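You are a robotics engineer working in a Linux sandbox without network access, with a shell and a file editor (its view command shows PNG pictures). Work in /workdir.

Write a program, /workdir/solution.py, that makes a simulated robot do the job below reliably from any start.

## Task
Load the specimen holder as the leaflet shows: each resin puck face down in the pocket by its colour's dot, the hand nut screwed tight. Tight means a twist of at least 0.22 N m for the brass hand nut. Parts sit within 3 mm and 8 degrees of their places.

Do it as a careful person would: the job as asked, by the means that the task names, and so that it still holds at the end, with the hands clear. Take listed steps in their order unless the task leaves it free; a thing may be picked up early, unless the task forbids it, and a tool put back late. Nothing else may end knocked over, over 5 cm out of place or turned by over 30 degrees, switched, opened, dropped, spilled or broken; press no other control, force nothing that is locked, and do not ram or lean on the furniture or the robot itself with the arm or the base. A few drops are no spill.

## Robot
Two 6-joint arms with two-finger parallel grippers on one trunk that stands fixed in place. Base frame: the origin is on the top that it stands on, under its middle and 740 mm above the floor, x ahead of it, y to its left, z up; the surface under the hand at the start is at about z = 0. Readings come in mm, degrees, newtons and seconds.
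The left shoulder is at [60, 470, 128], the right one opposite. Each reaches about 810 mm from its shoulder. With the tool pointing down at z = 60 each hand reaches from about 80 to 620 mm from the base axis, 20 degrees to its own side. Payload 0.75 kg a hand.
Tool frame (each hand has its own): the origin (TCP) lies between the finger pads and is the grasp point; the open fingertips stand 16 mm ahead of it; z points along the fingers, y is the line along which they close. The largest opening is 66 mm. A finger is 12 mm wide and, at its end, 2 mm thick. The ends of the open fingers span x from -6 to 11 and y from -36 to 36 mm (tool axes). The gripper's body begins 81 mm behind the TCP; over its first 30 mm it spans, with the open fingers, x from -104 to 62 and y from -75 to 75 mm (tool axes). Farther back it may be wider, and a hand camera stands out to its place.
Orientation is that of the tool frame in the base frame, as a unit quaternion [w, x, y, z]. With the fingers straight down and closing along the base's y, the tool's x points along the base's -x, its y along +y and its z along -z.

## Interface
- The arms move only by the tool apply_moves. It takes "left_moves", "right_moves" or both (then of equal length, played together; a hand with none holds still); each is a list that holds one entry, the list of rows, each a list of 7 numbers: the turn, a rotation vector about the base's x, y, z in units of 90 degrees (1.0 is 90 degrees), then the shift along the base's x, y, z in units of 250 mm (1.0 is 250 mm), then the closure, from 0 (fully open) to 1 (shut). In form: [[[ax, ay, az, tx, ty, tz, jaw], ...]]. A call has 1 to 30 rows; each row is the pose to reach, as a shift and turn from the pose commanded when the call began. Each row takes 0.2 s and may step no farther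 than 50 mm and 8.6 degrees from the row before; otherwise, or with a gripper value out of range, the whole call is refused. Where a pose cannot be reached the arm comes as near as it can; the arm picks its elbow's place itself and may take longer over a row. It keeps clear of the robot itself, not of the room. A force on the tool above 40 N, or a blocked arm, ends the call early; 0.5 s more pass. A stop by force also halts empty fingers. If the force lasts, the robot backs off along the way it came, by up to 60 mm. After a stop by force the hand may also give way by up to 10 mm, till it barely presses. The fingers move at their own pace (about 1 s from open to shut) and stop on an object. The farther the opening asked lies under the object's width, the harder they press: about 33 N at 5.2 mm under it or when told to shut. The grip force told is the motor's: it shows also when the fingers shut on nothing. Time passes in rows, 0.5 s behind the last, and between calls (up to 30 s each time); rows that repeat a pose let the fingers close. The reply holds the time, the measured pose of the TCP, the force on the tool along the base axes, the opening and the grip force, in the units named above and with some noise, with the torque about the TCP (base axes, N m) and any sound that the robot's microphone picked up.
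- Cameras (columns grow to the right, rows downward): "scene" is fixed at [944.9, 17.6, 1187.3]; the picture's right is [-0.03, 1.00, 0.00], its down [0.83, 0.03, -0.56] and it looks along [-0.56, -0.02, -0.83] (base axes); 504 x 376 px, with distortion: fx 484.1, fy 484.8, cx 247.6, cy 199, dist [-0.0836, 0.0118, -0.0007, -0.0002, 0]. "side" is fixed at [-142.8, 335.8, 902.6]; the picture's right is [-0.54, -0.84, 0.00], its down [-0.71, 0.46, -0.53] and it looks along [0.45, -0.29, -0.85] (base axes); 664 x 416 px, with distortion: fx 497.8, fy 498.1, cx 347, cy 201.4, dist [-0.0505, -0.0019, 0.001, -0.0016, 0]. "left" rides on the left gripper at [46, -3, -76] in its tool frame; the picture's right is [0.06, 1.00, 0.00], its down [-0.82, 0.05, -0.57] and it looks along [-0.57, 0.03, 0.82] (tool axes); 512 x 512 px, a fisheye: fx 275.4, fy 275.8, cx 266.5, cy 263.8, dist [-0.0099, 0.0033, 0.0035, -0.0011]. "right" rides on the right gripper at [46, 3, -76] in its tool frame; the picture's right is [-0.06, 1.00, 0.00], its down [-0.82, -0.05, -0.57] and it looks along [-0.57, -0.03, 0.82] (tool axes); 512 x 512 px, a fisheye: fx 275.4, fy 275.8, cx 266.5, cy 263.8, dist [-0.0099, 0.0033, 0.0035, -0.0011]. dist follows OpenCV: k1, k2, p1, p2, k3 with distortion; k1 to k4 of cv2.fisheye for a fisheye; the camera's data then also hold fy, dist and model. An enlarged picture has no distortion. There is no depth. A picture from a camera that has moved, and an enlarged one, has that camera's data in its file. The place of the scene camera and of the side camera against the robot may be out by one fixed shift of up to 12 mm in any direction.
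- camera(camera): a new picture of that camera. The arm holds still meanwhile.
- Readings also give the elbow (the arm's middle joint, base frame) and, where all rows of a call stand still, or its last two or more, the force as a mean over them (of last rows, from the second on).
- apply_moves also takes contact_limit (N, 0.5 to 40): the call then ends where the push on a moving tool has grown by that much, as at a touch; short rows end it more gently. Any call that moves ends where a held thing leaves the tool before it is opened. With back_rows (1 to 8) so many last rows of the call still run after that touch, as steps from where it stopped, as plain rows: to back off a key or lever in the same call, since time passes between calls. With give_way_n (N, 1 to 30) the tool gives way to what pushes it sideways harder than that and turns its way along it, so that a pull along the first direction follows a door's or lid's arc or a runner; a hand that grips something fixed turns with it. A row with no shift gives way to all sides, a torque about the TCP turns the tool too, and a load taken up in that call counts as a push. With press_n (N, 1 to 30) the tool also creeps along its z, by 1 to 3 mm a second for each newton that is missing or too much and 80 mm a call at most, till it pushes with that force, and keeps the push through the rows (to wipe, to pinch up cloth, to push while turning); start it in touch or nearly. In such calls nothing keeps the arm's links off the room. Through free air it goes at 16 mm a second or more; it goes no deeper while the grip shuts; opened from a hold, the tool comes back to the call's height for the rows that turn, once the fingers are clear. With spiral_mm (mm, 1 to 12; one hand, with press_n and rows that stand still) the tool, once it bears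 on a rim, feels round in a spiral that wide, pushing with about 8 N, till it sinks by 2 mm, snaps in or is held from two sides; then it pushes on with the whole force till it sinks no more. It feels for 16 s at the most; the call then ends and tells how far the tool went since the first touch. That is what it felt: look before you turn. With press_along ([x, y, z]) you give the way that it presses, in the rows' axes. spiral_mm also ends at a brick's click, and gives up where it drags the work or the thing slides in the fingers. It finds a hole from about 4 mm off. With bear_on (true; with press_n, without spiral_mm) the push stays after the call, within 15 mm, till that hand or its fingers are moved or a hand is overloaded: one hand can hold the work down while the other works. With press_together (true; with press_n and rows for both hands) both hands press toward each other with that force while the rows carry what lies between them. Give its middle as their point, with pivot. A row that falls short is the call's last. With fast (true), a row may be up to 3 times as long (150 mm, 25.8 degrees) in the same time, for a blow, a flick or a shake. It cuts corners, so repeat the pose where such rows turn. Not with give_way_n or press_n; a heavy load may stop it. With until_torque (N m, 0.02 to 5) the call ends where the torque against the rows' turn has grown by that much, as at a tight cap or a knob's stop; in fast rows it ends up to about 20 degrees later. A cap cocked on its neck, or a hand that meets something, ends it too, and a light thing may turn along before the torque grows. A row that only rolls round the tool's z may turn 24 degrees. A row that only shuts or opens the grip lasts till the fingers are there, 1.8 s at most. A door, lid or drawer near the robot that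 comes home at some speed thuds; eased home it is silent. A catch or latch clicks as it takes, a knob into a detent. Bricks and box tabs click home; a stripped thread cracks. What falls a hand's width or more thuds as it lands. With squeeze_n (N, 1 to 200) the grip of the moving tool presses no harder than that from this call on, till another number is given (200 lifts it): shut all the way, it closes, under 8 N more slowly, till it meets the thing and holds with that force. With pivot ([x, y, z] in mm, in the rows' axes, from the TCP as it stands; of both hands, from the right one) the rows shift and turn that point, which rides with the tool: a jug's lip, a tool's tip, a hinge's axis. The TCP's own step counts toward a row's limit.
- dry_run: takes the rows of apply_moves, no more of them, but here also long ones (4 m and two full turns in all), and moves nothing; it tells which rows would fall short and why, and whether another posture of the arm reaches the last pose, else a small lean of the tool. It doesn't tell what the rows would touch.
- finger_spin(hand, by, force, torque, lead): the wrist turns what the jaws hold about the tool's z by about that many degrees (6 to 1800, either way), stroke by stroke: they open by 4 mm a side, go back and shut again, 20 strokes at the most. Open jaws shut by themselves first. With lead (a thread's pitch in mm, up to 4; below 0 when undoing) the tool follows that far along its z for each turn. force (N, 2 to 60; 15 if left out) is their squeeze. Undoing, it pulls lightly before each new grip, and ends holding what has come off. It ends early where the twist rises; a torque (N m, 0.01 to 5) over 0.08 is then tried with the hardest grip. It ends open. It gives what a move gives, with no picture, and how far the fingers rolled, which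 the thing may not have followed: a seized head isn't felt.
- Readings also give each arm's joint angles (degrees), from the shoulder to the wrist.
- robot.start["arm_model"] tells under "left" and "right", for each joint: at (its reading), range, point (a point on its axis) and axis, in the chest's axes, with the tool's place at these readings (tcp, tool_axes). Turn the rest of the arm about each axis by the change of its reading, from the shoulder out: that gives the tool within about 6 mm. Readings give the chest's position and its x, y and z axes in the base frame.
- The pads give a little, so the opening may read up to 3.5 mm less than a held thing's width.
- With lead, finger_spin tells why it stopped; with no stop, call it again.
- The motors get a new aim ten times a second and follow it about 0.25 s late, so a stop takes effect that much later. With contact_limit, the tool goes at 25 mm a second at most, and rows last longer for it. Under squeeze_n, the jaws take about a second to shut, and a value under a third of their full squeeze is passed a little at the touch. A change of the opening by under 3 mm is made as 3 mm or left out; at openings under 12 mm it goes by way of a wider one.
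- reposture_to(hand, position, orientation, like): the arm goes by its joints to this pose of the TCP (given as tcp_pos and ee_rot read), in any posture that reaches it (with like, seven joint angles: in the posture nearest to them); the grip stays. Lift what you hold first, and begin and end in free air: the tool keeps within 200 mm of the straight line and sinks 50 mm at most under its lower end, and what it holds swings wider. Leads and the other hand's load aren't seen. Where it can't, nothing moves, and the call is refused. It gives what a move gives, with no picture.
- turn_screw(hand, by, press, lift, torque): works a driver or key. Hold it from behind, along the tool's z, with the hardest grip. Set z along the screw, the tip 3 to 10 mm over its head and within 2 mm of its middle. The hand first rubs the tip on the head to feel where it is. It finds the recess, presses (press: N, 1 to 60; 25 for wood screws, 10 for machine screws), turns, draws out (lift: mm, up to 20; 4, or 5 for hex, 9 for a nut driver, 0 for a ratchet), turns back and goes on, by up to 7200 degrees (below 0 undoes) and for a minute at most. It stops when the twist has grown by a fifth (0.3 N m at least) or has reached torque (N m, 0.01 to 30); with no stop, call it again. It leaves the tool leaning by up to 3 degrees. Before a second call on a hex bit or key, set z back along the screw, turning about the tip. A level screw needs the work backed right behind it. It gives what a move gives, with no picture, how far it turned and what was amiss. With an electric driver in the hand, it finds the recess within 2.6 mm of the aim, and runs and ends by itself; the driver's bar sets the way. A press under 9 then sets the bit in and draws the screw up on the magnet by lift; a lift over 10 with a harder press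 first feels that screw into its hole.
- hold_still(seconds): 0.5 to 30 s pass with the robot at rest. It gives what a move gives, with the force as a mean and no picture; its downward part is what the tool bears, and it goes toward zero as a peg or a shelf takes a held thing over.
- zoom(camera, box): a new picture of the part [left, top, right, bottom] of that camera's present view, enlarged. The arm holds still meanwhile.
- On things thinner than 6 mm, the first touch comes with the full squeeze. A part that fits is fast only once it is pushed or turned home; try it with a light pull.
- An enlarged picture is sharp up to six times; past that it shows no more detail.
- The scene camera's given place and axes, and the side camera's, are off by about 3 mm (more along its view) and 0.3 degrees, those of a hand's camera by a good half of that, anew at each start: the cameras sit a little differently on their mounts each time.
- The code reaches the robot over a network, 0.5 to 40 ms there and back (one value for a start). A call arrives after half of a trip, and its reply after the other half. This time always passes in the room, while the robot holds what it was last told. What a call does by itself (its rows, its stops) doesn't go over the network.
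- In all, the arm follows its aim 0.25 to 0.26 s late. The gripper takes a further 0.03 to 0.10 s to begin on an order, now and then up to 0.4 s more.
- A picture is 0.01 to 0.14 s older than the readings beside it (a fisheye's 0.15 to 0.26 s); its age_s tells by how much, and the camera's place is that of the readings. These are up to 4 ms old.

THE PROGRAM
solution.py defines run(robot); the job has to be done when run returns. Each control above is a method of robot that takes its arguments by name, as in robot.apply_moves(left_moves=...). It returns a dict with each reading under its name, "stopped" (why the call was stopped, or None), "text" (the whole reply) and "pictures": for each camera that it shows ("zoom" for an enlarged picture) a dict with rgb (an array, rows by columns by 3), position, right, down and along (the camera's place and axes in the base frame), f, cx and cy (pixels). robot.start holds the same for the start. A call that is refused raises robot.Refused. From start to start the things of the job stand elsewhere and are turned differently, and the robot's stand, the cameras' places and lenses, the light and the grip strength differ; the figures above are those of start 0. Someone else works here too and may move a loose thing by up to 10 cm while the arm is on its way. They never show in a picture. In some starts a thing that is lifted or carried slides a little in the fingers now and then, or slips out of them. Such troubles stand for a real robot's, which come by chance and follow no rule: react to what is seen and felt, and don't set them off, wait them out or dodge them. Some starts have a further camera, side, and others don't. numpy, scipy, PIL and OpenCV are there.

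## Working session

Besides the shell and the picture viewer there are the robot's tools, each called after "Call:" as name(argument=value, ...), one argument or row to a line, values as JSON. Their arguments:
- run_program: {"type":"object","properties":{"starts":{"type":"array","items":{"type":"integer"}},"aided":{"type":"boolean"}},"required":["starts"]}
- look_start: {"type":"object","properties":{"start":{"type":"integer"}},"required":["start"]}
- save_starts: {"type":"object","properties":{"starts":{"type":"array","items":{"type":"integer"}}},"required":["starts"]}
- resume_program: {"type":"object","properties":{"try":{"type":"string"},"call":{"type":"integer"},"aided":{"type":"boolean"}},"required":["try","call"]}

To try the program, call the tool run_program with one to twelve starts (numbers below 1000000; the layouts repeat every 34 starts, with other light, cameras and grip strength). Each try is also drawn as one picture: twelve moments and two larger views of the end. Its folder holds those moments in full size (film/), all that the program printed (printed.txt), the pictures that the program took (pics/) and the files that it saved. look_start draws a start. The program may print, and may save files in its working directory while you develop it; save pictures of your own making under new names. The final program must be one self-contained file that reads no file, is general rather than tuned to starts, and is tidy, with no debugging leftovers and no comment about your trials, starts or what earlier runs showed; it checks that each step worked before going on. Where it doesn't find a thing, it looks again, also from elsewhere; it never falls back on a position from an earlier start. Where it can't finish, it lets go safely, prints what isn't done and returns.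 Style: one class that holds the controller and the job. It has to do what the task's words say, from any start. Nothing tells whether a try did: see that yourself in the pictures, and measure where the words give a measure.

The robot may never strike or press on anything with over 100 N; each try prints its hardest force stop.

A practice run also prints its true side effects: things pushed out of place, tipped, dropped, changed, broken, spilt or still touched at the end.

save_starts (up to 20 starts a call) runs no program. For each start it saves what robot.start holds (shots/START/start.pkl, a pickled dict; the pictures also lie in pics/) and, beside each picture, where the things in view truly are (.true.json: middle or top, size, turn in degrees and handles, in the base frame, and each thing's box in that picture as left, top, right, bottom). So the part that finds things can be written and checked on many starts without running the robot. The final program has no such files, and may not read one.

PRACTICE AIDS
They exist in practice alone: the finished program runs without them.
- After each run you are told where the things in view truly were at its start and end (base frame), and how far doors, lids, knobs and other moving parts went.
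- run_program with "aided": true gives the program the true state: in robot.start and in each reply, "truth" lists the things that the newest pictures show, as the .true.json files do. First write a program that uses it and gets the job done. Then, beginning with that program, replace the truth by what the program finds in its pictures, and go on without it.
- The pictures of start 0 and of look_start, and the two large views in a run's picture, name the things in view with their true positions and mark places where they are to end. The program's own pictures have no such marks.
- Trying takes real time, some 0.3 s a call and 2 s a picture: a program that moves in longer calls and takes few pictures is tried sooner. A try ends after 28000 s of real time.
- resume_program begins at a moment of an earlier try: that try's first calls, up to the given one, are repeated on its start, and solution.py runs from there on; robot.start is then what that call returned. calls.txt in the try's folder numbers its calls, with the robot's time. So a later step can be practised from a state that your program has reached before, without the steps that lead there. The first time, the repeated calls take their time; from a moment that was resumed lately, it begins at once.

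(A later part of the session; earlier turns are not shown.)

```bash
cd /workdir; python3 tools/build.py; wc -l dev/prog.py; awk 'length>120 {print FILENAME": "FNR": "length}' src/*.py; cat tools/build.py; cat tools/mkdev.py
```

```text
1790 dev/prog.py
src/b_shapes.py: 89: 122
src/e_gind.py: 82: 124
src/e_gind.py: 101: 121
src/g_plan.py: 117: 123
src/h_job.py: 83: 122
src/h_job.py: 119: 121
import glob
open('/workdir/dev/prog.py','w').write(''.join(open(f).read() for f in sorted(glob.glob('/workdir/src/*.py'))))
import subprocess,sys
subprocess.run([sys.executable,'/workdir/tools/build.py'],check=True)
p=open('/workdir/dev/prog.py').read(); w=open('/workdir/dev/wrap.py').read().split('\n')
head=w[0]+'\n'
w='\n'.join(['import sys,pickle,time,traceback,copy']+w[3:])
w=w.replace("INJECT=int(os.environ.get('INJECT',0))",'INJECT=%d'%(int(sys.argv[1]) if len(sys.argv)>1 else 0))
open('/workdir/solution.py','w').write(head+p+'\n'+w+'\ndef run(robot):\n    main(Logged(robot, 5500))\n')
```

```bash
cd /workdir; cat src/a_geometry.py src/b_shapes.py
```

```text
"""Load the specimen holder: pocket disc, six pucks, three pins, pressure plate, hand nut.

The hand cameras first survey the bench, which also calibrates both arms against the large
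parts. Each part is then looked at closely, stood upright if need be, gripped, measured in the
fingers, lowered into its place and checked. Lengths are in mm and angles in degrees; poses are
4 x 4 matrices in the base frame, and twists are (x, y, z, turn x, turn y, turn z).
"""
from collections import Counter
from contextlib import suppress
from functools import lru_cache
from itertools import product, starmap
from types import SimpleNamespace as Record

import cv2
import numpy as np
from numpy.linalg import inv, norm
from scipy.ndimage import gaussian_filter1d
from scipy.optimize import least_squares, linear_sum_assignment
from scipy.spatial import ConvexHull
from scipy.spatial.transform import Rotation


# ------------------------------------------------------------------ poses

def shift(x=0.0, y=0.0, z=0.0):
    x, y, z = np.broadcast_arrays(x, y, z)
    pose = np.tile(np.eye(4), x.shape + (1, 1))
    pose[..., :3, 3] = np.stack([x, y, z], -1)
    return pose


def turn(axis, degrees):
    angle = np.radians(degrees)
    i, j = {"x": (1, 2), "y": (2, 0), "z": (0, 1)}[axis]
    pose = np.tile(np.eye(4), np.shape(angle) + (1, 1))
    pose[..., i, i] = pose[..., j, j] = np.cos(angle)
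    pose[..., j, i] = np.sin(angle)
    pose[..., i, j] = -np.sin(angle)
    return pose


def pose_of(rotation, position):
    pose = shift(*position)
    pose[:3, :3] = rotation.as_matrix()
    return pose


def from_twist(twist):
    return pose_of(Rotation.from_rotvec(np.radians(twist[3:])), twist[:3])


def to_twist(pose):
    return np.concatenate([pose[..., :3, 3], Rotation.from_matrix(pose[..., :3, :3]).as_rotvec(degrees=True)], -1)


def twisted(pose, twist, middle):
    """The pose after a twist in its own axes about the given point."""
    return pose @ shift(*middle) @ from_twist(twist) @ shift(*-middle)


def carry(pose, points):
    return np.asarray(points, float) @ np.swapaxes(pose[..., :3, :3], -1, -2) + pose[..., None, :3, 3]


def unit(vectors):
    return vectors / (norm(vectors, axis=-1, keepdims=True) + 1e-12)


def across(direction):
    """Two unit vectors across a direction, and one along it."""
    along = unit(direction)
    first = unit(np.cross(along, np.eye(3)[np.argmin(abs(along))]))
    return np.array([first, np.cross(along, first), along])


def polar(radius, degrees):
    return radius * np.stack([np.cos(np.radians(degrees)), np.sin(np.radians(degrees))], -1)


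def bearing(vector):
    return np.degrees(np.arctan2(vector[..., 1], vector[..., 0]))


def wrap(degrees, period=360.0):
    return (degrees + period / 2) % period - period / 2


def ramp(value, low, high):
    return np.clip((value - low) / (high - low), 0, 1)


def deadened(vector, width):
    """The vector, faded out where it is shorter than about the width."""
    return vector * ramp(norm(vector), 0.6 * width, 1.4 * width)


def shares(count):
    """So many shares of a way, from just after its start to its end."""
    return np.arange(1, count + 1) / count


def eased(share):
    return share * share * (3 - 2 * share)


def yaw_of(pose):
    return np.degrees(np.arctan2(pose[..., 1, 0] - pose[..., 0, 1], pose[..., 0, 0] + pose[..., 1, 1]))


def tilt_of(pose):
    return np.degrees(np.arccos(np.clip(pose[..., 2, 2], -1, 1)))


def lean_of(tool):
    return 180 - tilt_of(tool)


def levelled(pose, z):
    return shift(*pose[:2, 3], z) @ turn("z", yaw_of(pose))


def spun_like(pose, other):
    """The pose, turned about its own z to be as like the other as it can."""
    return pose @ turn("z", yaw_of(inv(pose) @ other))


# ------------------------------------------------------------------ the arms

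HANDS = ("left", "right")
SIDE = {"left": 1, "right": -1}
OTHER = {"left": "right", "right": "left"}
SHOULDER = {hand: np.array([60.0, 470.0 * side, 128.0]) for hand, side in SIDE.items()}
UPPER_ARM, ELBOW_OFFSET, FOREARM, WRIST_TO_TCP = 300.0, 60.0, 300.0, 200.0
DOWN = turn("y", 180)
FULL_OPENING = 66.0

# Sections of a finger in the tool frame: z, least x, most x, inner face, outer face.
FINGER = np.array([[16, 0, 10, -1.3, 1], [0, -6, 12, 0, 8], [-38, -21, 20, 4, 24],
                   [-52, -27, 28, 5.5, 26], [-74, -27, 30, 6.5, 28]], float)

# The gripper's rail, its wrist and the two camera housings, as ranges of x, y and z.
HAND_BOXES = np.array([[[-20, 30], [-76, 76], [-99, -74]], [[-38, 36], [-36, 36], [-230, -100]],
                       [[-113, -62], [-25, 25], [-137, -96]], [[43, 63], [-10, 10], [-96, -76]]], float)


def forward(hand, joints):
    """Tool pose for the joint angles (base, shoulder, elbow, forearm roll, wrist, tool roll)."""
    q = np.moveaxis(joints, -1, 0)
    return (shift(*SHOULDER[hand]) @ turn("z", q[0]) @ turn("y", q[1])
            @ shift(ELBOW_OFFSET, 0, UPPER_ARM) @ turn("y", q[2]) @ shift(z=FOREARM)
            @ turn("z", q[3]) @ turn("y", q[4]) @ turn("z", q[5]) @ shift(z=WRIST_TO_TCP))


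def inverse(hand, pose):
    """Elbow-up joint angles for tool poses; beyond its reach the arm comes out stretched."""
    wrist = pose[..., :3, 3] - WRIST_TO_TCP * pose[..., :3, 2] - SHOULDER[hand]
    upper, offset = np.hypot(UPPER_ARM, ELBOW_OFFSET), np.arctan2(ELBOW_OFFSET, UPPER_ARM)
    cosine = ((wrist ** 2).sum(-1) - upper ** 2 - FOREARM ** 2) / (2 * upper * FOREARM)
    bend = np.arccos(np.clip(cosine, -1, 1))
    slope = (np.arctan2(norm(wrist[..., :2], axis=-1), wrist[..., 2])
             - np.arctan2(FOREARM * np.sin(bend), upper + FOREARM * np.cos(bend)))
    base, shoulder, elbow = bearing(wrist), np.degrees(slope - offset), np.degrees(bend + offset)
    rest = turn("y", -shoulder - elbow) @ turn("z", -base) @ pose
    roll = np.degrees(np.arctan2(rest[..., 2, 1], -rest[..., 2, 0]))
    return np.stack([base, shoulder, elbow, bearing(rest[..., :3, 2]), tilt_of(rest), roll], -1)


def friction_lag(joints):
    """How far each joint stays from its command while its angle grows, and while it shrinks."""
    upper, fore = np.radians(joints[..., 1]), np.radians(joints[..., 1] + joints[..., 2])
    lever = UPPER_ARM * np.sin(upper) + ELBOW_OFFSET * np.cos(upper) + FOREARM * np.sin(fore)
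    lag = np.tile([[-0.15, 0.1, 0.03, -0.28, -0.27, -0.22], [0.15, 0, 0.95, 0.28, 0.22, 0.22]],
                  lever.shape + (1, 1))
    lag[..., 1, 1] = np.maximum(0.0045 * lever - 0.25, 0.4)
    return lag


def strain(hand, joints):
    """The cost of a posture: it grows toward the arm's limits and is infinite beyond them."""
    base, shoulder, elbow, forearm, wrist, roll = np.moveaxis(joints, -1, 0)
    nearness = np.stack([ramp(SIDE[hand] * base, -66, -75), ramp(shoulder, 55, 66), ramp(elbow, 62, 31),
                         ramp(elbow, 140, 160), ramp(abs(forearm), 70, 140), ramp(wrist, 35, 15),
                         ramp(wrist, 108, 122), ramp(abs(roll), 140, 168)])
    return np.where(nearness.max(0) < 1, 5 * (nearness ** 3).sum(0) + abs(roll) / 200, np.inf)


def finger_points(opening, side, heights=FINGER[:, 0]):
    sections = np.transpose([np.interp(np.negative(heights), -FINGER[:, 0], column) for column in FINGER.T])
    return np.array([[x, side * (opening / 2 + y), z] for z, x0, x1, inner, outer in sections
                     for x in (x0, (x0 + x1) / 2, x1) for y in (inner, outer)])


@lru_cache
def hand_points(opening):
    """Points all over a gripper, in the tool frame."""
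    heights = (16, 12, 7, 2, -4, -12, -21, -31, -42, -54, -66)
    boxes = [np.stack(np.meshgrid(*[np.linspace(low, high, int((high - low) / 26) + 2) for low, high in box]), -1)
             for box in HAND_BOXES]
    return np.vstack([finger_points(opening, side, heights) for side in (-1, 1)]
                     + [box.reshape(-1, 3) for box in boxes])


# ------------------------------------------------------------------ the things

def rim(radius, z, at=(0, 0), half=(0, 0)):
    """Corners of a level circle or, with half sides, of a rectangle with round corners."""
    around = polar(1.0, np.arange(3.75, 360, 7.5))
    flat = np.add(at, radius * around + np.sign(around) * half)
    return np.column_stack([flat, np.full(len(flat), float(z))])


def solid(profile, at=(0, 0), half=(0, 0)):
    """A convex piece of a thing, given by (radius, z) pairs."""
    radii, heights = np.transpose(profile)
    return Record(at=np.array(at, float), half=np.array(half, float), radius=radii.max(),
                  low=heights.min(), high=heights.max(),
                  cloud=np.vstack([rim(radius, z, at, half) for radius, z in profile]))


def trace(corners, step):
    """Evenly spaced points along a closed polygon, each with its tangent."""
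    closed = np.vstack([corners, corners[:1]])
    sides = np.diff(closed, axis=0)
    run = np.r_[0, np.cumsum(norm(sides, axis=1))]
    count = max(10, int(run[-1] / step))
    places = (np.arange(count) + 0.5) * run[-1] / count
    index = np.searchsorted(run, places) - 1
    tangents = unit(sides[index])
    return np.hstack([closed[index] + tangents * (places - run[index])[:, None], tangents])


def shape(solids, above=(), below=(), holes=(), step=1.5, period=None, roughness=0.17):
    """A thing's solids, the lines that show from above and from below, and its through holes."""
    above = list(above) + [rim(radius, high, at) for at, radius, _, high in holes]
    lines = [np.vstack([np.zeros((0, 6))] + [trace(line, step) for line in side]) for side in (above, below)]
    bores = [Record(at=at, radius=radius, depth=high - low, edges=trace(rim(radius, low, at), step))
             for at, radius, low, high in holes if radius > 5]
    cloud = np.vstack([piece.cloud for piece in solids])
    return Record(solids=solids, above=lines[0], below=lines[1], bores=bores, step=step, period=period,
                  roughness=roughness, cloud=cloud, reach=norm(cloud, axis=1).max(),
                  middle=np.array([0, 0, (solids[0].low + solids[0].high) / 2]))


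POCKETS = polar(52, np.arange(0, 360, 60))
DOTS = polar(74, np.arange(0, 360, 60))
PIN_HOLES = polar(64, np.array([30, 150, 270]))
DOWEL = polar(68, 90)
BOARD_TOP, BASE_TOP, DOWEL_TOP, STUD_TOP = 18.0, 12.0, 28.2, 75.0
DISC_TOP, PUCK_HEIGHT, SPIGOT, PIN_HEIGHT, PLATE_HEIGHT = 10.0, 24.0, 9.0, 40.0, 20.0
THREAD, PITCH = 9.0, 1.5

SHAPES = {
    "base": shape([solid([(12, 0.6), (12, 11.2)], half=(73, 73)),
                   solid([(4.8, BASE_TOP), (4.8, 73), (4, STUD_TOP)]),
                   solid([(2.8, BASE_TOP), (2.8, 22), (1.3, DOWEL_TOP)], DOWEL)],
                  [rim(4, STUD_TOP)], step=4, period=90),
    "disc": shape([solid([(80, 0), (80, 9.5)]), solid([(14.9, 10.5), (14.9, 22)])],
                  [rim(79.8, 9.7), rim(14.3, 22), rim(5.3, 22.5)] + [rim(4.7, 10.1, at) for at in DOTS],
                  holes=[(at, 15.7, 0.2, 9.1) for at in POCKETS] + [(at, 4.3, 0, 9.3) for at in PIN_HOLES]
                  + [(DOWEL, 3.4, 0, 9.4)], step=4, period=60),
    "plate": shape([solid([(76, 0.75), (76, 5.25)]), solid([(14.8, 6.4), (14.8, 19.2)])],
                   [rim(14.2, 19.4), rim(5.4, 19.5)],
                   holes=[(at, 8, 0.9, 5.1) for at in POCKETS] + [(at, 6.55, 0.9, 5.1) for at in PIN_HOLES],
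                   step=4, period=60),
    "board": shape([solid([(8, 0), (8, BOARD_TOP)], half=(102, 117))],
                   [rim(8, BOARD_TOP, half=(102, 117))], step=8, period=180),
    "leaflet": shape([solid([(1, -25), (1, 8)], (152, 0), (152, 220))]),
    "trunk": shape([solid([(50, 0), (50, 1000)])]
                   + [solid([(105, 0), (105, 220)], shoulder[:2]) for shoulder in SHOULDER.values()]),
    "hand": shape([solid([(1, z[0]), (1, z[1])], (x.mean(), 0), (np.ptp(x) / 2, y[1])) for x, y, z in HAND_BOXES]
                  + [solid([(8, -74), (8, 10)], (3, 0), (4, 18))]),
    "puck": shape([solid([(14.1, 0), (15, 0.8), (15, PUCK_HEIGHT - 1), (14, PUCK_HEIGHT)])],
                  [rim(14, PUCK_HEIGHT), rim(15, PUCK_HEIGHT - 1)], [rim(14.1, 0), rim(15, 0.8)]),
    "pin": shape([solid([(6, SPIGOT), (6, 35.1), (3.5, PIN_HEIGHT)]), solid([(2.8, 0), (3.9, 1.5), (3.9, SPIGOT)])],
                 [rim(3.5, PIN_HEIGHT)], step=1),
    "nut": shape([solid([(17.3, 4), (18.1, 5), (18.1, 14.9), (17.3, 16)]), solid([(13, 0), (13, 4)])],
                 [rim(17.3, 16), rim(6.1, 16)], [rim(13, 0), rim(6.1, 0)], roughness=0.35),
}

# How a small part may rest: its slant, the span of headings, and how many of these are fitted.
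POSTURES = {"puck": ((0, 1, 1), (45, 360, 4), (90, 180, 4)), "pin": ((0, 1, 1), (45, 360, 2), (90, 360, 2)),
            "nut": ((0, 1, 1), (30, 360, 2), (60, 360, 4), (90, 180, 4))}


def lining(form, offset):
    """Points that lie by the offset outside of a small part's main solid; below zero is inside."""
    body = form.solids[0]
    side = [rim(body.radius + offset, z)[::4] for z in np.linspace(body.low + 3, body.high - 3, 3)]
    return np.vstack(side + [rim(0.6 * body.radius, z)[::8] for z in (body.low - 1.5 * offset, body.high + 1.5 * offset)])


def flipped(form, pose):
    return twisted(pose, np.array([0, 0, 0, 180, 0, 0]), form.middle)


def resting(form, slant):
    """The pose in which a small part, slanted so, touches the ground under the origin."""
    pose = turn("y", -slant) @ shift(*-form.middle)
    return shift(z=-carry(pose, form.cloud)[:, 2].min()) @ pose


def distance(form, points):
    """Signed distance of points, given in a thing's frame, from the thing."""
    least = np.inf
    for piece in form.solids:
        aside = norm(np.maximum(abs(points[..., :2] - piece.at) - piece.half, 0), axis=-1) - piece.radius
        along = np.maximum(piece.low - points[..., 2], points[..., 2] - piece.high)
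        least = np.minimum(least, np.hypot(np.maximum(aside, 0), np.maximum(along, 0))
                           + np.minimum(np.maximum(aside, along), 0))
    inside = np.flatnonzero(least < 0)
    for bore in form.bores:
        least[inside[norm(points[inside, :2] - bore.at, axis=1) < bore.radius]] = 0
    return least


def outline(piece, eye, step):
    """Points and tangents of a solid's silhouette as seen from the eye, in the thing's frame."""
    rays = piece.cloud - eye
    seen = rays @ across(rays.mean(0)).T
    flat = seen[:, :2] / np.maximum(seen[:, 2:], 1)
    return trace(piece.cloud[cv2.convexHull(np.float32(flat * 1e3), returnPoints=False)[:, 0]], step)


def behind(solids, points, eye, margin):
    """Which points the solids, grown by the margin, hide from the eye; all in the thing's frame."""
    rays = eye - points
    rays[abs(rays[:, 2]) < 1e-6, 2] = 1e-6
    hidden = np.zeros(len(points), bool)
    for piece in solids:
        ends = (np.array([[piece.low - margin], [piece.high + margin]]) - points[:, 2]) / rays[:, 2]
        first, last = np.maximum(ends.min(0), 0), np.minimum(ends.max(0), 1)
        start = points[:, :2] - piece.at
        nearest = -(start * rays[:, :2]).sum(1) / ((rays[:, :2] ** 2).sum(1) + 1e-9)
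        flat = start + np.minimum(np.maximum(nearest, first), last)[:, None] * rays[:, :2]
        gap = norm(np.maximum(abs(flat) - piece.half, 0), axis=1) - piece.radius
        hidden |= (first < last) & (gap < margin)
    return hidden


def edges_of(form, eye):
    """The edges of a shape that the eye sees when nothing else is in the way."""
    edges = np.vstack([outline(piece, eye, form.step) for piece in form.solids]
                      + [form.above[form.above[:, 2] < eye[2] - 8], form.below[form.below[:, 2] > eye[2] + 8]])
    found = [edges[~behind(form.solids, edges[:, :3], eye, -0.95)]]
    for bore in form.bores:
        rays = eye - bore.edges[:, :3]
        mouth = bore.edges[:, :3] + rays * bore.depth / np.maximum(rays[:, 2:], 1)
        found.append(bore.edges[(norm(mouth[:, :2] - bore.at, axis=1) < bore.radius - 1)
                                & ~behind(form.solids[1:], mouth, eye, 0)])
    return np.vstack(found)
```

```bash
cd /workdir; cat src/c_pictures.py src/d_class.py src/e_fit.py
```

```text
# ------------------------------------------------------------------ pictures

def lens_of(picture):
    return Record(focal=np.array([picture["f"], picture.get("fy", picture["f"])]),
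                  centre=np.array([picture["cx"], picture["cy"]]),
                  fisheye=np.r_[picture["dist"][::-1], 1] if picture.get("model") == "fisheye" else None)


def to_pixels(view, points):
    """Pixels of points given in the camera's frame."""
    if view.fisheye is None:
        flat = points[..., :2] / np.maximum(points[..., 2:], 1e-3)
    else:
        radius = np.hypot(points[..., 0], points[..., 1]) + 1e-9
        angle = np.arctan2(radius, points[..., 2])
        flat = points[..., :2] * (angle * np.polyval(view.fisheye, angle ** 2) / radius)[..., None]
    return flat * view.focal + view.centre


def to_rays(view, pixels):
    """Unit rays of pixels, in the camera's frame."""
    flat = (pixels - view.centre) / view.focal
    if view.fisheye is None:
        return unit(np.concatenate([flat, np.ones_like(flat[..., :1])], -1))
    angle = radius = norm(flat, axis=-1, keepdims=True)
    for _ in range(3):
        angle = radius / np.polyval(view.fisheye, angle ** 2)
    return np.concatenate([unit(flat) * np.sin(angle), np.cos(angle)], -1)


def sample(image, pixels):
    """The image's values at any array of pixels, zero outside of it."""
    flat = np.float32(np.clip(pixels, -9, 9999)).reshape(-1, 2)
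    padded = np.vstack([flat, np.zeros((1024 - len(flat) % 1024, 2), np.float32)])
    values = cv2.remap(image, padded.reshape(-1, 1024, 2), None, cv2.INTER_LINEAR)
    return values.reshape(len(padded), -1)[:len(flat)].reshape(pixels.shape[:-1] + image.shape[2:])


TONE_AXES = np.float32([[1 / 3, 1 / 3, 1 / 3], [1, -1, 0], [0.5, 0.5, -1]])


def tone_of(rgb):
    """Log brightness, red against green and yellow against blue."""
    return np.log(np.float32(rgb) + 25) @ TONE_AXES.T


# Each colour's hue in the plane of the two colour tones, and how strong it is at the least.
HUES = {"red": (28, 0.25), "yellow": (79, 0.35), "green": (173, 0.12), "blue": (-120, 0.22), "brass": (74, 0.27)}
COLOURS = ("red", "yellow", "green", "blue", "black", "white")


def likeness(tone, colour):
    """How well tones, taken against the table's, suit a colour: from 0 to 1."""
    if colour in HUES:
        hue, least = HUES[colour]
        along, across = tone[..., 1:] @ polar(1, hue), tone[..., 1:] @ polar(1, hue + 90)
        return ramp(along, least, 1.6 * least) * np.exp(-0.5 * (across / (0.05 + 0.12 * abs(along))) ** 2)
    grey = np.exp(-0.5 * (norm(np.maximum(tone[..., 1:], -0.4 * tone[..., 1:]), axis=-1) / 0.1) ** 2)
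    return grey * (ramp(tone[..., 0], -0.55, -1.0) if colour == "black" else ramp(tone[..., 0], -0.3, 0.25))


def clear_pixels(view, opening):
    """Mask of the picture without the fingers, the gripper's body and the dark corners."""
    height, width = view.rgb.shape[:2]
    grid = np.stack(np.meshgrid(np.arange(0.5, width, 2), np.arange(0.5, height, 2)), -1)
    rays = to_rays(view, grid)
    clear = (rays[..., 2] > 0.5) & (rays[..., 1] < 0.68)
    rays = rays @ view.mount[:3, :3].T
    for side in (-1, 1):
        faces = ConvexHull(finger_points(opening, side)).equations
        slope = rays @ faces[:, :3].T
        crossing = (1.5 - faces[:, 3] - faces[:, :3] @ view.mount[:3, 3]) / (slope + 1e-12)
        enter = np.where(slope < 0, crossing, 0).max(-1)
        clear &= enter > np.where(slope > 0, crossing, np.inf).min(-1)
    clear = cv2.resize(np.uint8(clear), (width, height), interpolation=cv2.INTER_NEAREST)
    return 255 * cv2.erode(clear, np.ones((5, 5), np.uint8), borderValue=0)


def is_clear(view, pixels):
    return sample(view.clear, pixels) > 250


def project_edges(view, pose, edges):
    """Pixels and picture normals of edges, for a thing's pose in the camera's frame."""
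    points = carry(pose, edges[:, :3])
    pixels = to_pixels(view, points)
    along = unit(to_pixels(view, points + 0.2 * edges[:, 3:] @ pose[:3, :3].T) - pixels)
    return pixels, along[:, ::-1] * [1, -1]


def probe(view, pixels, normals, reach):
    """Offset to the likeliest edge within reach along each normal, and that edge's strength."""
    width = max(0.9, reach / 7)
    count = int(2 * reach / width) + 4
    offsets = np.arange(-count, count + 1) * width / 2
    line = pixels[:, None] + offsets[:, None] * normals[:, None]
    aside = 1.5 * width * normals[:, None, ::-1] * [1, -1]
    profile = sum(np.float32(sample(view.rgb, line + k * aside)) for k in (-1, 0, 1)) / 3 + 25
    profile = profile / profile.mean(1, keepdims=True) @ TONE_AXES.T
    strength = 5 * norm(gaussian_filter1d(profile, 2, axis=1, order=1, mode="nearest"), axis=2)
    left, middle, right = strength[:, :-2], strength[:, 1:-1], strength[:, 2:]
    peaks = middle * ((middle >= left) & (middle > right) & (abs(offsets[1:-1]) <= reach))
    best = np.argmax(peaks * np.exp(-2 * (offsets[1:-1] / reach) ** 2), axis=1)
    at = np.arange(len(best)), best
    fine = (left[at] - right[at]) / np.minimum(left[at] - 2 * middle[at] + right[at], -1e-9)
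    return offsets[1:-1][best] + np.clip(fine, -1, 1) * width / 4, peaks[at]


def pixel_slopes(view, pose, points, normals, middle):
    """How far the points move along their normals for a twist of the thing about its middle."""
    seen = carry(pose, points)
    pixels = to_pixels(view, seen)
    push = np.column_stack([((to_pixels(view, seen + 0.01 * pose[:3, k]) - pixels) * normals).sum(1)
                            for k in range(3)]) / 0.01
    return np.hstack([push, np.radians(np.cross(points - middle, push))])


def line_field(tone, clear):
    """Each pixel's edge direction as a doubled angle, with a length that saturates."""
    dx, dy = (cv2.Sobel(tone, cv2.CV_32F, k, 1 - k, scale=1 / 8) for k in (1, 0))
    field = np.dstack([(dx * dx - dy * dy).sum(2), 2 * (dx * dy).sum(2)])
    size = np.sqrt(norm(field, axis=2, keepdims=True)) + 1e-6
    inner = cv2.erode(np.uint8(clear), np.ones((3, 3), np.uint8))
    return field / (size * (size + 0.025)) * inner[..., None]


def stencil(edges, yaw, cell):
    """Level edges, turned by yaw, as a sparse line field."""
    rotation = turn("z", yaw)[:2, :2]
    places = np.rint(edges[:, :2] @ rotation.T / cell).astype(int)
    half = int(norm(edges[:, :2], axis=1).max() / cell) + 2
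    image = np.zeros((2 * half + 1, 2 * half + 1, 2), np.float32)
    np.add.at(image, (places[:, 1] + half, places[:, 0] + half), -polar(1, 2 * (bearing(edges[:, 3:]) + yaw)))
    return image / len(edges)


def level_grid(low, high, z, cell):
    """Points of a level rectangle; columns run along x and rows along y."""
    x, y = np.meshgrid(np.arange(low[0], high[0], cell), np.arange(low[1], high[1], cell))
    return np.dstack([x, y, np.full_like(x, z)]).astype(float)


def blob_map(image, radius):
    """By how much each spot of about this radius stands out above all that lies around it."""
    image = cv2.GaussianBlur(image, (0, 0), 0.35 * radius)
    half = int(radius + 4)
    ring = cv2.circle(np.zeros((2 * half + 1,) * 2, np.float32), (half, half), half, 1)
    mean, square = (cv2.filter2D(image ** power, -1, ring / ring.sum()) for power in (1, 2))
    return image - mean - 0.7 * np.sqrt(np.maximum(square - mean ** 2, 0))


def peaks_of(score, count, apart):
    """Row and column of the highest peaks that lie at least so many cells apart."""
    score, found = np.float32(score), []
    for _ in range(count):
        row, column = np.unravel_index(np.argmax(score), score.shape)
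        found.append((row, column))
        score = cv2.circle(score.copy(), (int(column), int(row)), int(apart), -1e9, -1)
    return found


# ------------------------------------------------------------------ the controller and the job

BENCH = np.array([[100.0, -500.0], [540.0, 500.0]])
SURROUNDINGS = BENCH + [[-90, -120], [60, 120]]
LARGE = {"base": 0.0, "disc": BOARD_TOP, "plate": BOARD_TOP}

# Spread of an arm's unknown errors: joint zeros, the camera's seat, the foot's height and tilt.
ERROR_SPREAD = np.array([0.8, 0.6, 0.6, 2.5, 2.5, 2.5, 1.2, 1.2, 1.8, 0.15, 0.15, 0.15, 1, 0.25, 0.25])


# Survey poses of the left hand, mirrored for the right: x, y, z, yaw, lean ahead, lean aside.
SURVEY = [(340, 240, 215, 0, -10, 0), (400, 270, 180, 50, -15, 0), (330, 170, 130, -25, 10, 15),
          (330, 30, 190, -40, -5, 0), (290, 50, 170, -120, 5, 0), (230, 210, 190, -135, -15, 0),
          (260, 310, 170, -80, 0, 0), (330, 330, 200, 20, 10, 0)]
REST = {hand: shift(270, 440 * side, 250) @ DOWN for hand, side in SIDE.items()}


# Where the middle of a picture lies in the tool frame: for a close look, a wider one and one from afar.
CLOSE, WIDER, AFAR = np.array([[-26.0, 0, 78], [-56, 0, 148], [-205, 0, 135]])

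PINS = ("first pin", "second pin", "third pin")
PUCKS = tuple(colour + " puck" for colour in COLOURS)
SMALL = PUCKS + ("nut",) + PINS
STAGES = (("disc",), PUCKS, PINS, ("plate",), ("nut",))

# For each kind of part: its width in the fingers, the heights at which it can be gripped, how far
# ahead of the TCP that height may lie, how far the tool may lean from its axis to put it in, how far
# it slides in, and the slants to set it down at.
SLANTS = (0, 12, -12, 24, -24, 90, -90, 180)
HANDLING = {
    "disc": Record(width=30, heights=(17.5, 20), depths=(10, 12.5), lean=45, entry=63, slants=(0,)),
    "plate": Record(width=30, heights=(13.5, 16), depths=(10, 12.5), lean=45, entry=39, slants=(0,)),
    "puck": Record(width=30, heights=(17.5, 20, 12, 6.5), depths=(10, 12.5), lean=35, entry=10, slants=SLANTS),
    "pin": Record(width=12, heights=(27,), depths=(10, 12.5, 14.5), lean=60, entry=9, slants=(0, 90, -90)),
    "nut": Record(width=36, heights=(10,), depths=(10, 12.5), lean=35, entry=19, slants=SLANTS),
}
AROUND = turn("z", np.arange(0, 360, 15))
GAPS = np.array([9, 5.5, 3.5])
HOVER = 45.0
CONTACT = 6.5
TURNS_AT_A_PART = 10

# The nut's grip for screwing, the last joint's swing to each side, and the twists in N m at which
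# a stroke stops, at which tightening ends, and from which on the nut counts as tight.
SCREW_GRIP = shift(z=10) @ DOWN @ shift(z=-8)
STROKE = 135.0
STROKE_STOP, FULL_TWIST, TIGHT = 0.25, 0.4, 0.3


def kind_of(name):
    return name.split()[-1]


def form_of(name):
    return SHAPES[kind_of(name)]


def colour_of(name):
    return name.split()[0] if name in PUCKS else "brass"


def reaching(seat, depth):
    """The tool pose that comes down a seat's z and has the seat so far ahead of the TCP, between the pads."""
    return seat @ DOWN @ shift(-4, 0, -depth)


def best_of(fits, enough):
    """The first of the fits if its quality is enough, else the best of them all."""
    first = next(fits)
    return first if first.quality > enough else max([first, *fits], key=lambda fit: fit.quality)


class Setback(Exception):
    """A step that did not work out this time."""


class Loader:
    def __init__(self, robot):
        self.robot = robot
        self.reading = robot.start
        self.things = {}
        self.seated = ["base"]
        self.pockets = {}
        self.turns = Counter()
        self.scans = 0
        self.arms = {}
        for hand in HANDS:
            picture = robot.start["pictures"][hand]
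            self.arms[hand] = Record(
                mount=inv(self.read_pose(hand)) @ self.picture_pose(picture), lens=lens_of(picture),
                size=len(picture["rgb"]), white=np.zeros(3, np.float32), error=np.zeros(len(ERROR_SPREAD)),
                command=self.read_pose(hand), closure=0.0, width=0.0, held=None, grip=None, source=None)
            self.add(hand, "hand", self.tool(hand))
        self.add("trunk", "trunk", np.eye(4))

    # -------------------------------------------------------------- where the hands and cameras are

    def read_pose(self, hand):
        w, x, y, z = self.reading[hand + "_ee_rot"]
        return pose_of(Rotation.from_quat([x, y, z, w]), self.reading[hand + "_tcp_pos"])

    @staticmethod
    def picture_pose(picture):
        axes = np.column_stack([picture["right"], picture["down"], picture["along"]])
        return pose_of(Rotation.from_matrix(axes), picture["position"])

    def stand(self, hand):
        """Where the arm's foot truly is against where it is meant to be."""
        z, roll, pitch = self.arms[hand].error[12:]
        return twisted(np.eye(4), np.array([0, 0, z, roll, pitch, 0]), SHOULDER[hand])

    def true_pose(self, hand, joints):
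        return self.stand(hand) @ forward(hand, joints + self.arms[hand].error[:6])

    def joints_for(self, hand, pose):
        """The joint readings at which the tool truly has this pose."""
        return inverse(hand, inv(self.stand(hand)) @ pose) - self.arms[hand].error[:6]

    def joints(self, hand):
        return inverse(hand, self.read_pose(hand))

    def tool(self, hand):
        return self.true_pose(hand, self.joints(hand))

    def camera_seat(self, hand):
        return self.arms[hand].mount @ from_twist(self.arms[hand].error[6:12])

    def eye(self, view):
        return shift(*view.drift) @ self.true_pose(view.hand, view.joints) @ self.camera_seat(view.hand)

    def make_view(self, hand, picture):
        tool = self.picture_pose(picture) @ inv(self.arms[hand].mount)
        view = Record(hand=hand, rgb=picture["rgb"], joints=inverse(hand, tool), drift=np.zeros(3),
                      mount=self.camera_seat(hand), **vars(lens_of(picture)))
        view.clear = clear_pixels(view, self.reading[hand + "_opening"])
        return view

    def pixels(self, view, points):
        return to_pixels(view, carry(inv(self.eye(view)), points))

    # -------------------------------------------------------------- fitting shapes to pictures

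    def hidden(self, points, eye, but):
        """Which points the known things, but for the named ones, hide from the eye."""
        hidden = np.zeros(len(points), bool)
        for name, thing in self.things.items():
            if name not in but:
                back = inv(thing.pose)
                hidden |= behind(thing.form.solids, carry(back, points), carry(back, [eye])[0], thing.margin)
        return hidden

    def measure(self, name, form, pose, view, reach):
        """Offsets in mm from the shape's visible edges to the edges in one view."""
        eye = self.eye(view)
        seen = inv(eye) @ pose
        origin = inv(seen)[:3, 3]
        edges = edges_of(form, origin)
        total = len(edges)
        pixels, normals = project_edges(view, seen, edges)
        keep = is_clear(view, pixels) & ~self.hidden(carry(pose, edges[:, :3]), eye[:3, 3], (name, view.hand, "trunk"))
        if keep.sum() < 8:
            return None
        points, pixels, normals = edges[keep, :3], pixels[keep], normals[keep]
        scale = view.focal[0] / np.median(norm(points - origin, axis=1))
        offsets, strength = probe(view, pixels, normals, max(2.0, reach * scale))
        return Record(offsets=offsets / scale, trust=strength ** 2 / (strength ** 2 + 0.05 ** 2),
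                      slopes=pixel_slopes(view, seen, points, normals, form.middle) / scale,
                      noise=np.hypot(0.5 / scale, form.roughness), reach=max(2.0 / scale, reach),
                      share=len(points) / total, pixels=pixels)

    def fit(self, name, form, pose, views, spread, reaches, slack=0.5):
        """Pull a pose onto the edges in the views.

        The spread tells how far each part of the pose may be off, and the slack how far each
        view's own place may be. Gives the pose, the share of edges that agree, how much of
        the shape was in sight and by how much each view's place has drifted.
        """
        weights = np.r_[spread, np.full(3 * len(views), slack)] ** -2.0
        state = np.zeros(len(weights))
        for reach in reaches:
            now = twisted(pose, state[:6], form.middle)
            seen = [(k, self.measure(name, form, now @ shift(*state[6 + 3 * k:9 + 3 * k]), view, reach))
                    for k, view in enumerate(views)]
            seen = [(k, edges) for k, edges in seen if edges]
            if not seen:
                return Record(pose=pose, quality=0.0, share=0.0)
            slopes = np.vstack([np.hstack([e.slopes, np.kron(np.eye(len(views))[k], e.slopes[:, :3])])
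                                for k, e in seen])
            offsets = np.concatenate([e.offsets for _, e in seen])
            trust = np.concatenate([e.trust for _, e in seen])
            noise, span, worth = np.vstack([np.tile([e.noise, e.reach, 30 * e.share / len(e.offsets)],
                                                    (len(e.offsets), 1)) for _, e in seen]).T
            step = np.zeros(len(state))
            for width in (span / 2, span / 3, span / 4, span / 4):
                weight = worth * trust / noise ** 2 / (1 + ((offsets - slopes @ step) / width) ** 2) ** 2
                information = (slopes.T * weight) @ slopes
                step = np.linalg.solve(information + np.diag(weights),
                                       (slopes.T * weight) @ offsets - weights * state)
            state += step
        agree = trust * (abs(offsets - slopes @ step) < 1.8 * noise)
        return Record(pose=twisted(pose, state[:6], form.middle), quality=np.average(agree, weights=worth),
                      share=sum(e.share for _, e in seen), information=information[:6, :6],
                      drifts=-state[6:].reshape(-1, 3) @ now[:3, :3].T)

    def plan_view(self, view, grid, steep=0.55):
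        """Tones of the grid's points in a view, and which of them it shows steeply from above."""
        eye = self.eye(view)
        pixels = to_pixels(view, carry(inv(eye), grid))
        shown = is_clear(view, pixels) & (unit(eye[:3, 3] - grid)[..., 2] > steep)
        return tone_of(sample(view.rgb, pixels)) - self.arms[view.hand].white, shown

    def match_level(self, form, views, area, foot, yaws, sizes=(1,), count=1, apart=40):
        """Likely poses of a large flat thing that has its middle within the area."""
        body, cell = form.solids[0], 2.0
        edges = np.vstack([trace(rim(body.radius, body.high, half=body.half), form.step),
                           form.above[abs(form.above[:, 2] - body.high) < 1]])
        border = body.radius + norm(body.half) + 10
        grid = level_grid(area[0] - border, area[1] + border, foot + body.high, cell)
        plans = [self.plan_view(view, grid) for view in views]
        field = sum(line_field(*plan) for plan in plans) / np.maximum(sum(c for _, c in plans), 1)[..., None]
        field = cv2.GaussianBlur(np.float32(field), (0, 0), 1.3)
        best, turned = np.full(grid.shape[:2], -1.0), np.zeros(grid.shape[:2])
        for yaw in yaws:
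            for size in sizes:
                pattern = stencil(edges, yaw, cell / size)
                half = len(pattern) // 2
                score = cv2.matchTemplate(np.pad(field, [(half, half)] * 2 + [(0, 0)]), pattern, cv2.TM_CCORR)
                turned[score > best] = yaw
                best = np.maximum(best, score)
        best[((grid[..., :2] < area[0]) | (grid[..., :2] > area[1])).any(-1)] = -1
        return [shift(*grid[at][:2], foot) @ turn("z", turned[at]) for at in peaks_of(best, count, apart / cell)]

    # -------------------------------------------------------------- calibration

    def sight(self, name, view, search):
        """A large part's pose in one camera's frame, however wrong that camera's place is."""
        form = SHAPES[name]
        if name not in self.things:
            guesses = self.match_level(form, [view], BENCH + [[80, 100], [-80, -100]], LARGE[name],
                                       np.arange(0, form.period, 5), (0.94, 1, 1.06), count=2)
        elif search:
            pose = self.things[name].pose
            guesses = self.match_level(form, [view], pose[:2, 3] + np.array([[-55], [55]]), LARGE[name],
                                       yaw_of(pose) + np.arange(-8, 9, 4), (0.95, 1, 1.05))
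        else:
            guesses = [self.things[name].pose]
        reaches = (8, 8, 6, 5, 4, 3, 2, 1.5, 1) if search else (4, 3, 2, 1.5, 1)
        fits = [self.fit(name, form, guess, [view], [20, 20, 20, 6, 6, 6], reaches, 0.01) for guess in guesses]
        best = max(fits, key=lambda fit: fit.quality * min(fit.share, 0.7))
        steep = unit(self.eye(view)[:3, 3] - best.pose[:3, 3])[2] > 0.65
        if best.quality < 0.6 or best.share < 0.6 or tilt_of(best.pose) > 12 or not steep:
            return None
        if name not in self.things:
            self.add(name, name, shift(*best.pose[:2, 3], LARGE[name]) @ turn("z", yaw_of(best.pose)))
        spread = inv(best.information + 1e-3 * np.eye(6)) + np.diag([0.3, 0.3, 0.3, 0.15, 0.15, 0.1]) ** 2
        return Record(name=name, view=view, seen=inv(self.eye(view)) @ best.pose,
                      whiten=np.linalg.cholesky(inv(spread)).T)

    def calibrate(self, sightings):
        """Find the arms' errors and the large parts' places that explain all the sightings."""
        sightings = sorted(sightings, key=lambda s: s.view.hand)
        names = sorted({s.name for s in sightings})
        joints = [np.reshape([s.view.joints for s in sightings if s.view.hand == hand], (-1, 6)) for hand in HANDS]
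        which = [names.index(s.name) for s in sightings]
        middles = np.array([shift(*SHAPES[s.name].middle) for s in sightings])
        periods = np.array([SHAPES[s.name].period for s in sightings])
        seen, whiten = np.array([s.seen for s in sightings]), np.array([s.whiten for s in sightings])

        def residuals(values):
            errors, places = np.split(values.copy(), [2 * len(ERROR_SPREAD)])
            errors, (x, y, z, yaw) = errors.reshape(2, -1), places.reshape(-1, 4).T
            poses = shift(x, y, z) @ turn("z", yaw)
            for name, pose in zip(names, poses):
                self.things[name].pose = pose
            for hand, error in zip(HANDS, errors):
                self.arms[hand].error = error
            found = np.concatenate([self.true_pose(hand, q) @ self.camera_seat(hand)
                                    for hand, q in zip(HANDS, joints)]) @ seen
            apart = yaw_of(found) - yaw[which]
            alike = poses[which] @ turn("z", apart - wrap(apart, periods))
            miss = np.einsum("kij,kj->ki", whiten, to_twist(inv(found @ middles) @ alike @ middles))
            miss /= (1 + (miss ** 2).sum(1, keepdims=True) / 16) ** 0.4
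            return np.r_[(errors / ERROR_SPREAD).ravel(), miss.ravel(),
                         np.arcsinh(5 * (z - [LARGE[name] for name in names]))]

        start = np.concatenate([self.arms[hand].error for hand in HANDS]
                               + [np.r_[self.things[n].pose[:3, 3], yaw_of(self.things[n].pose)] for n in names])
        residuals(least_squares(residuals, start, method="lm", ftol=1e-3, max_nfev=8 * len(start)).x)

    def add(self, name, kind, pose):
        self.things[name] = Record(kind=kind, form=SHAPES[kind], pose=pose, margin=3 if kind == "hand" else -0.5)
```

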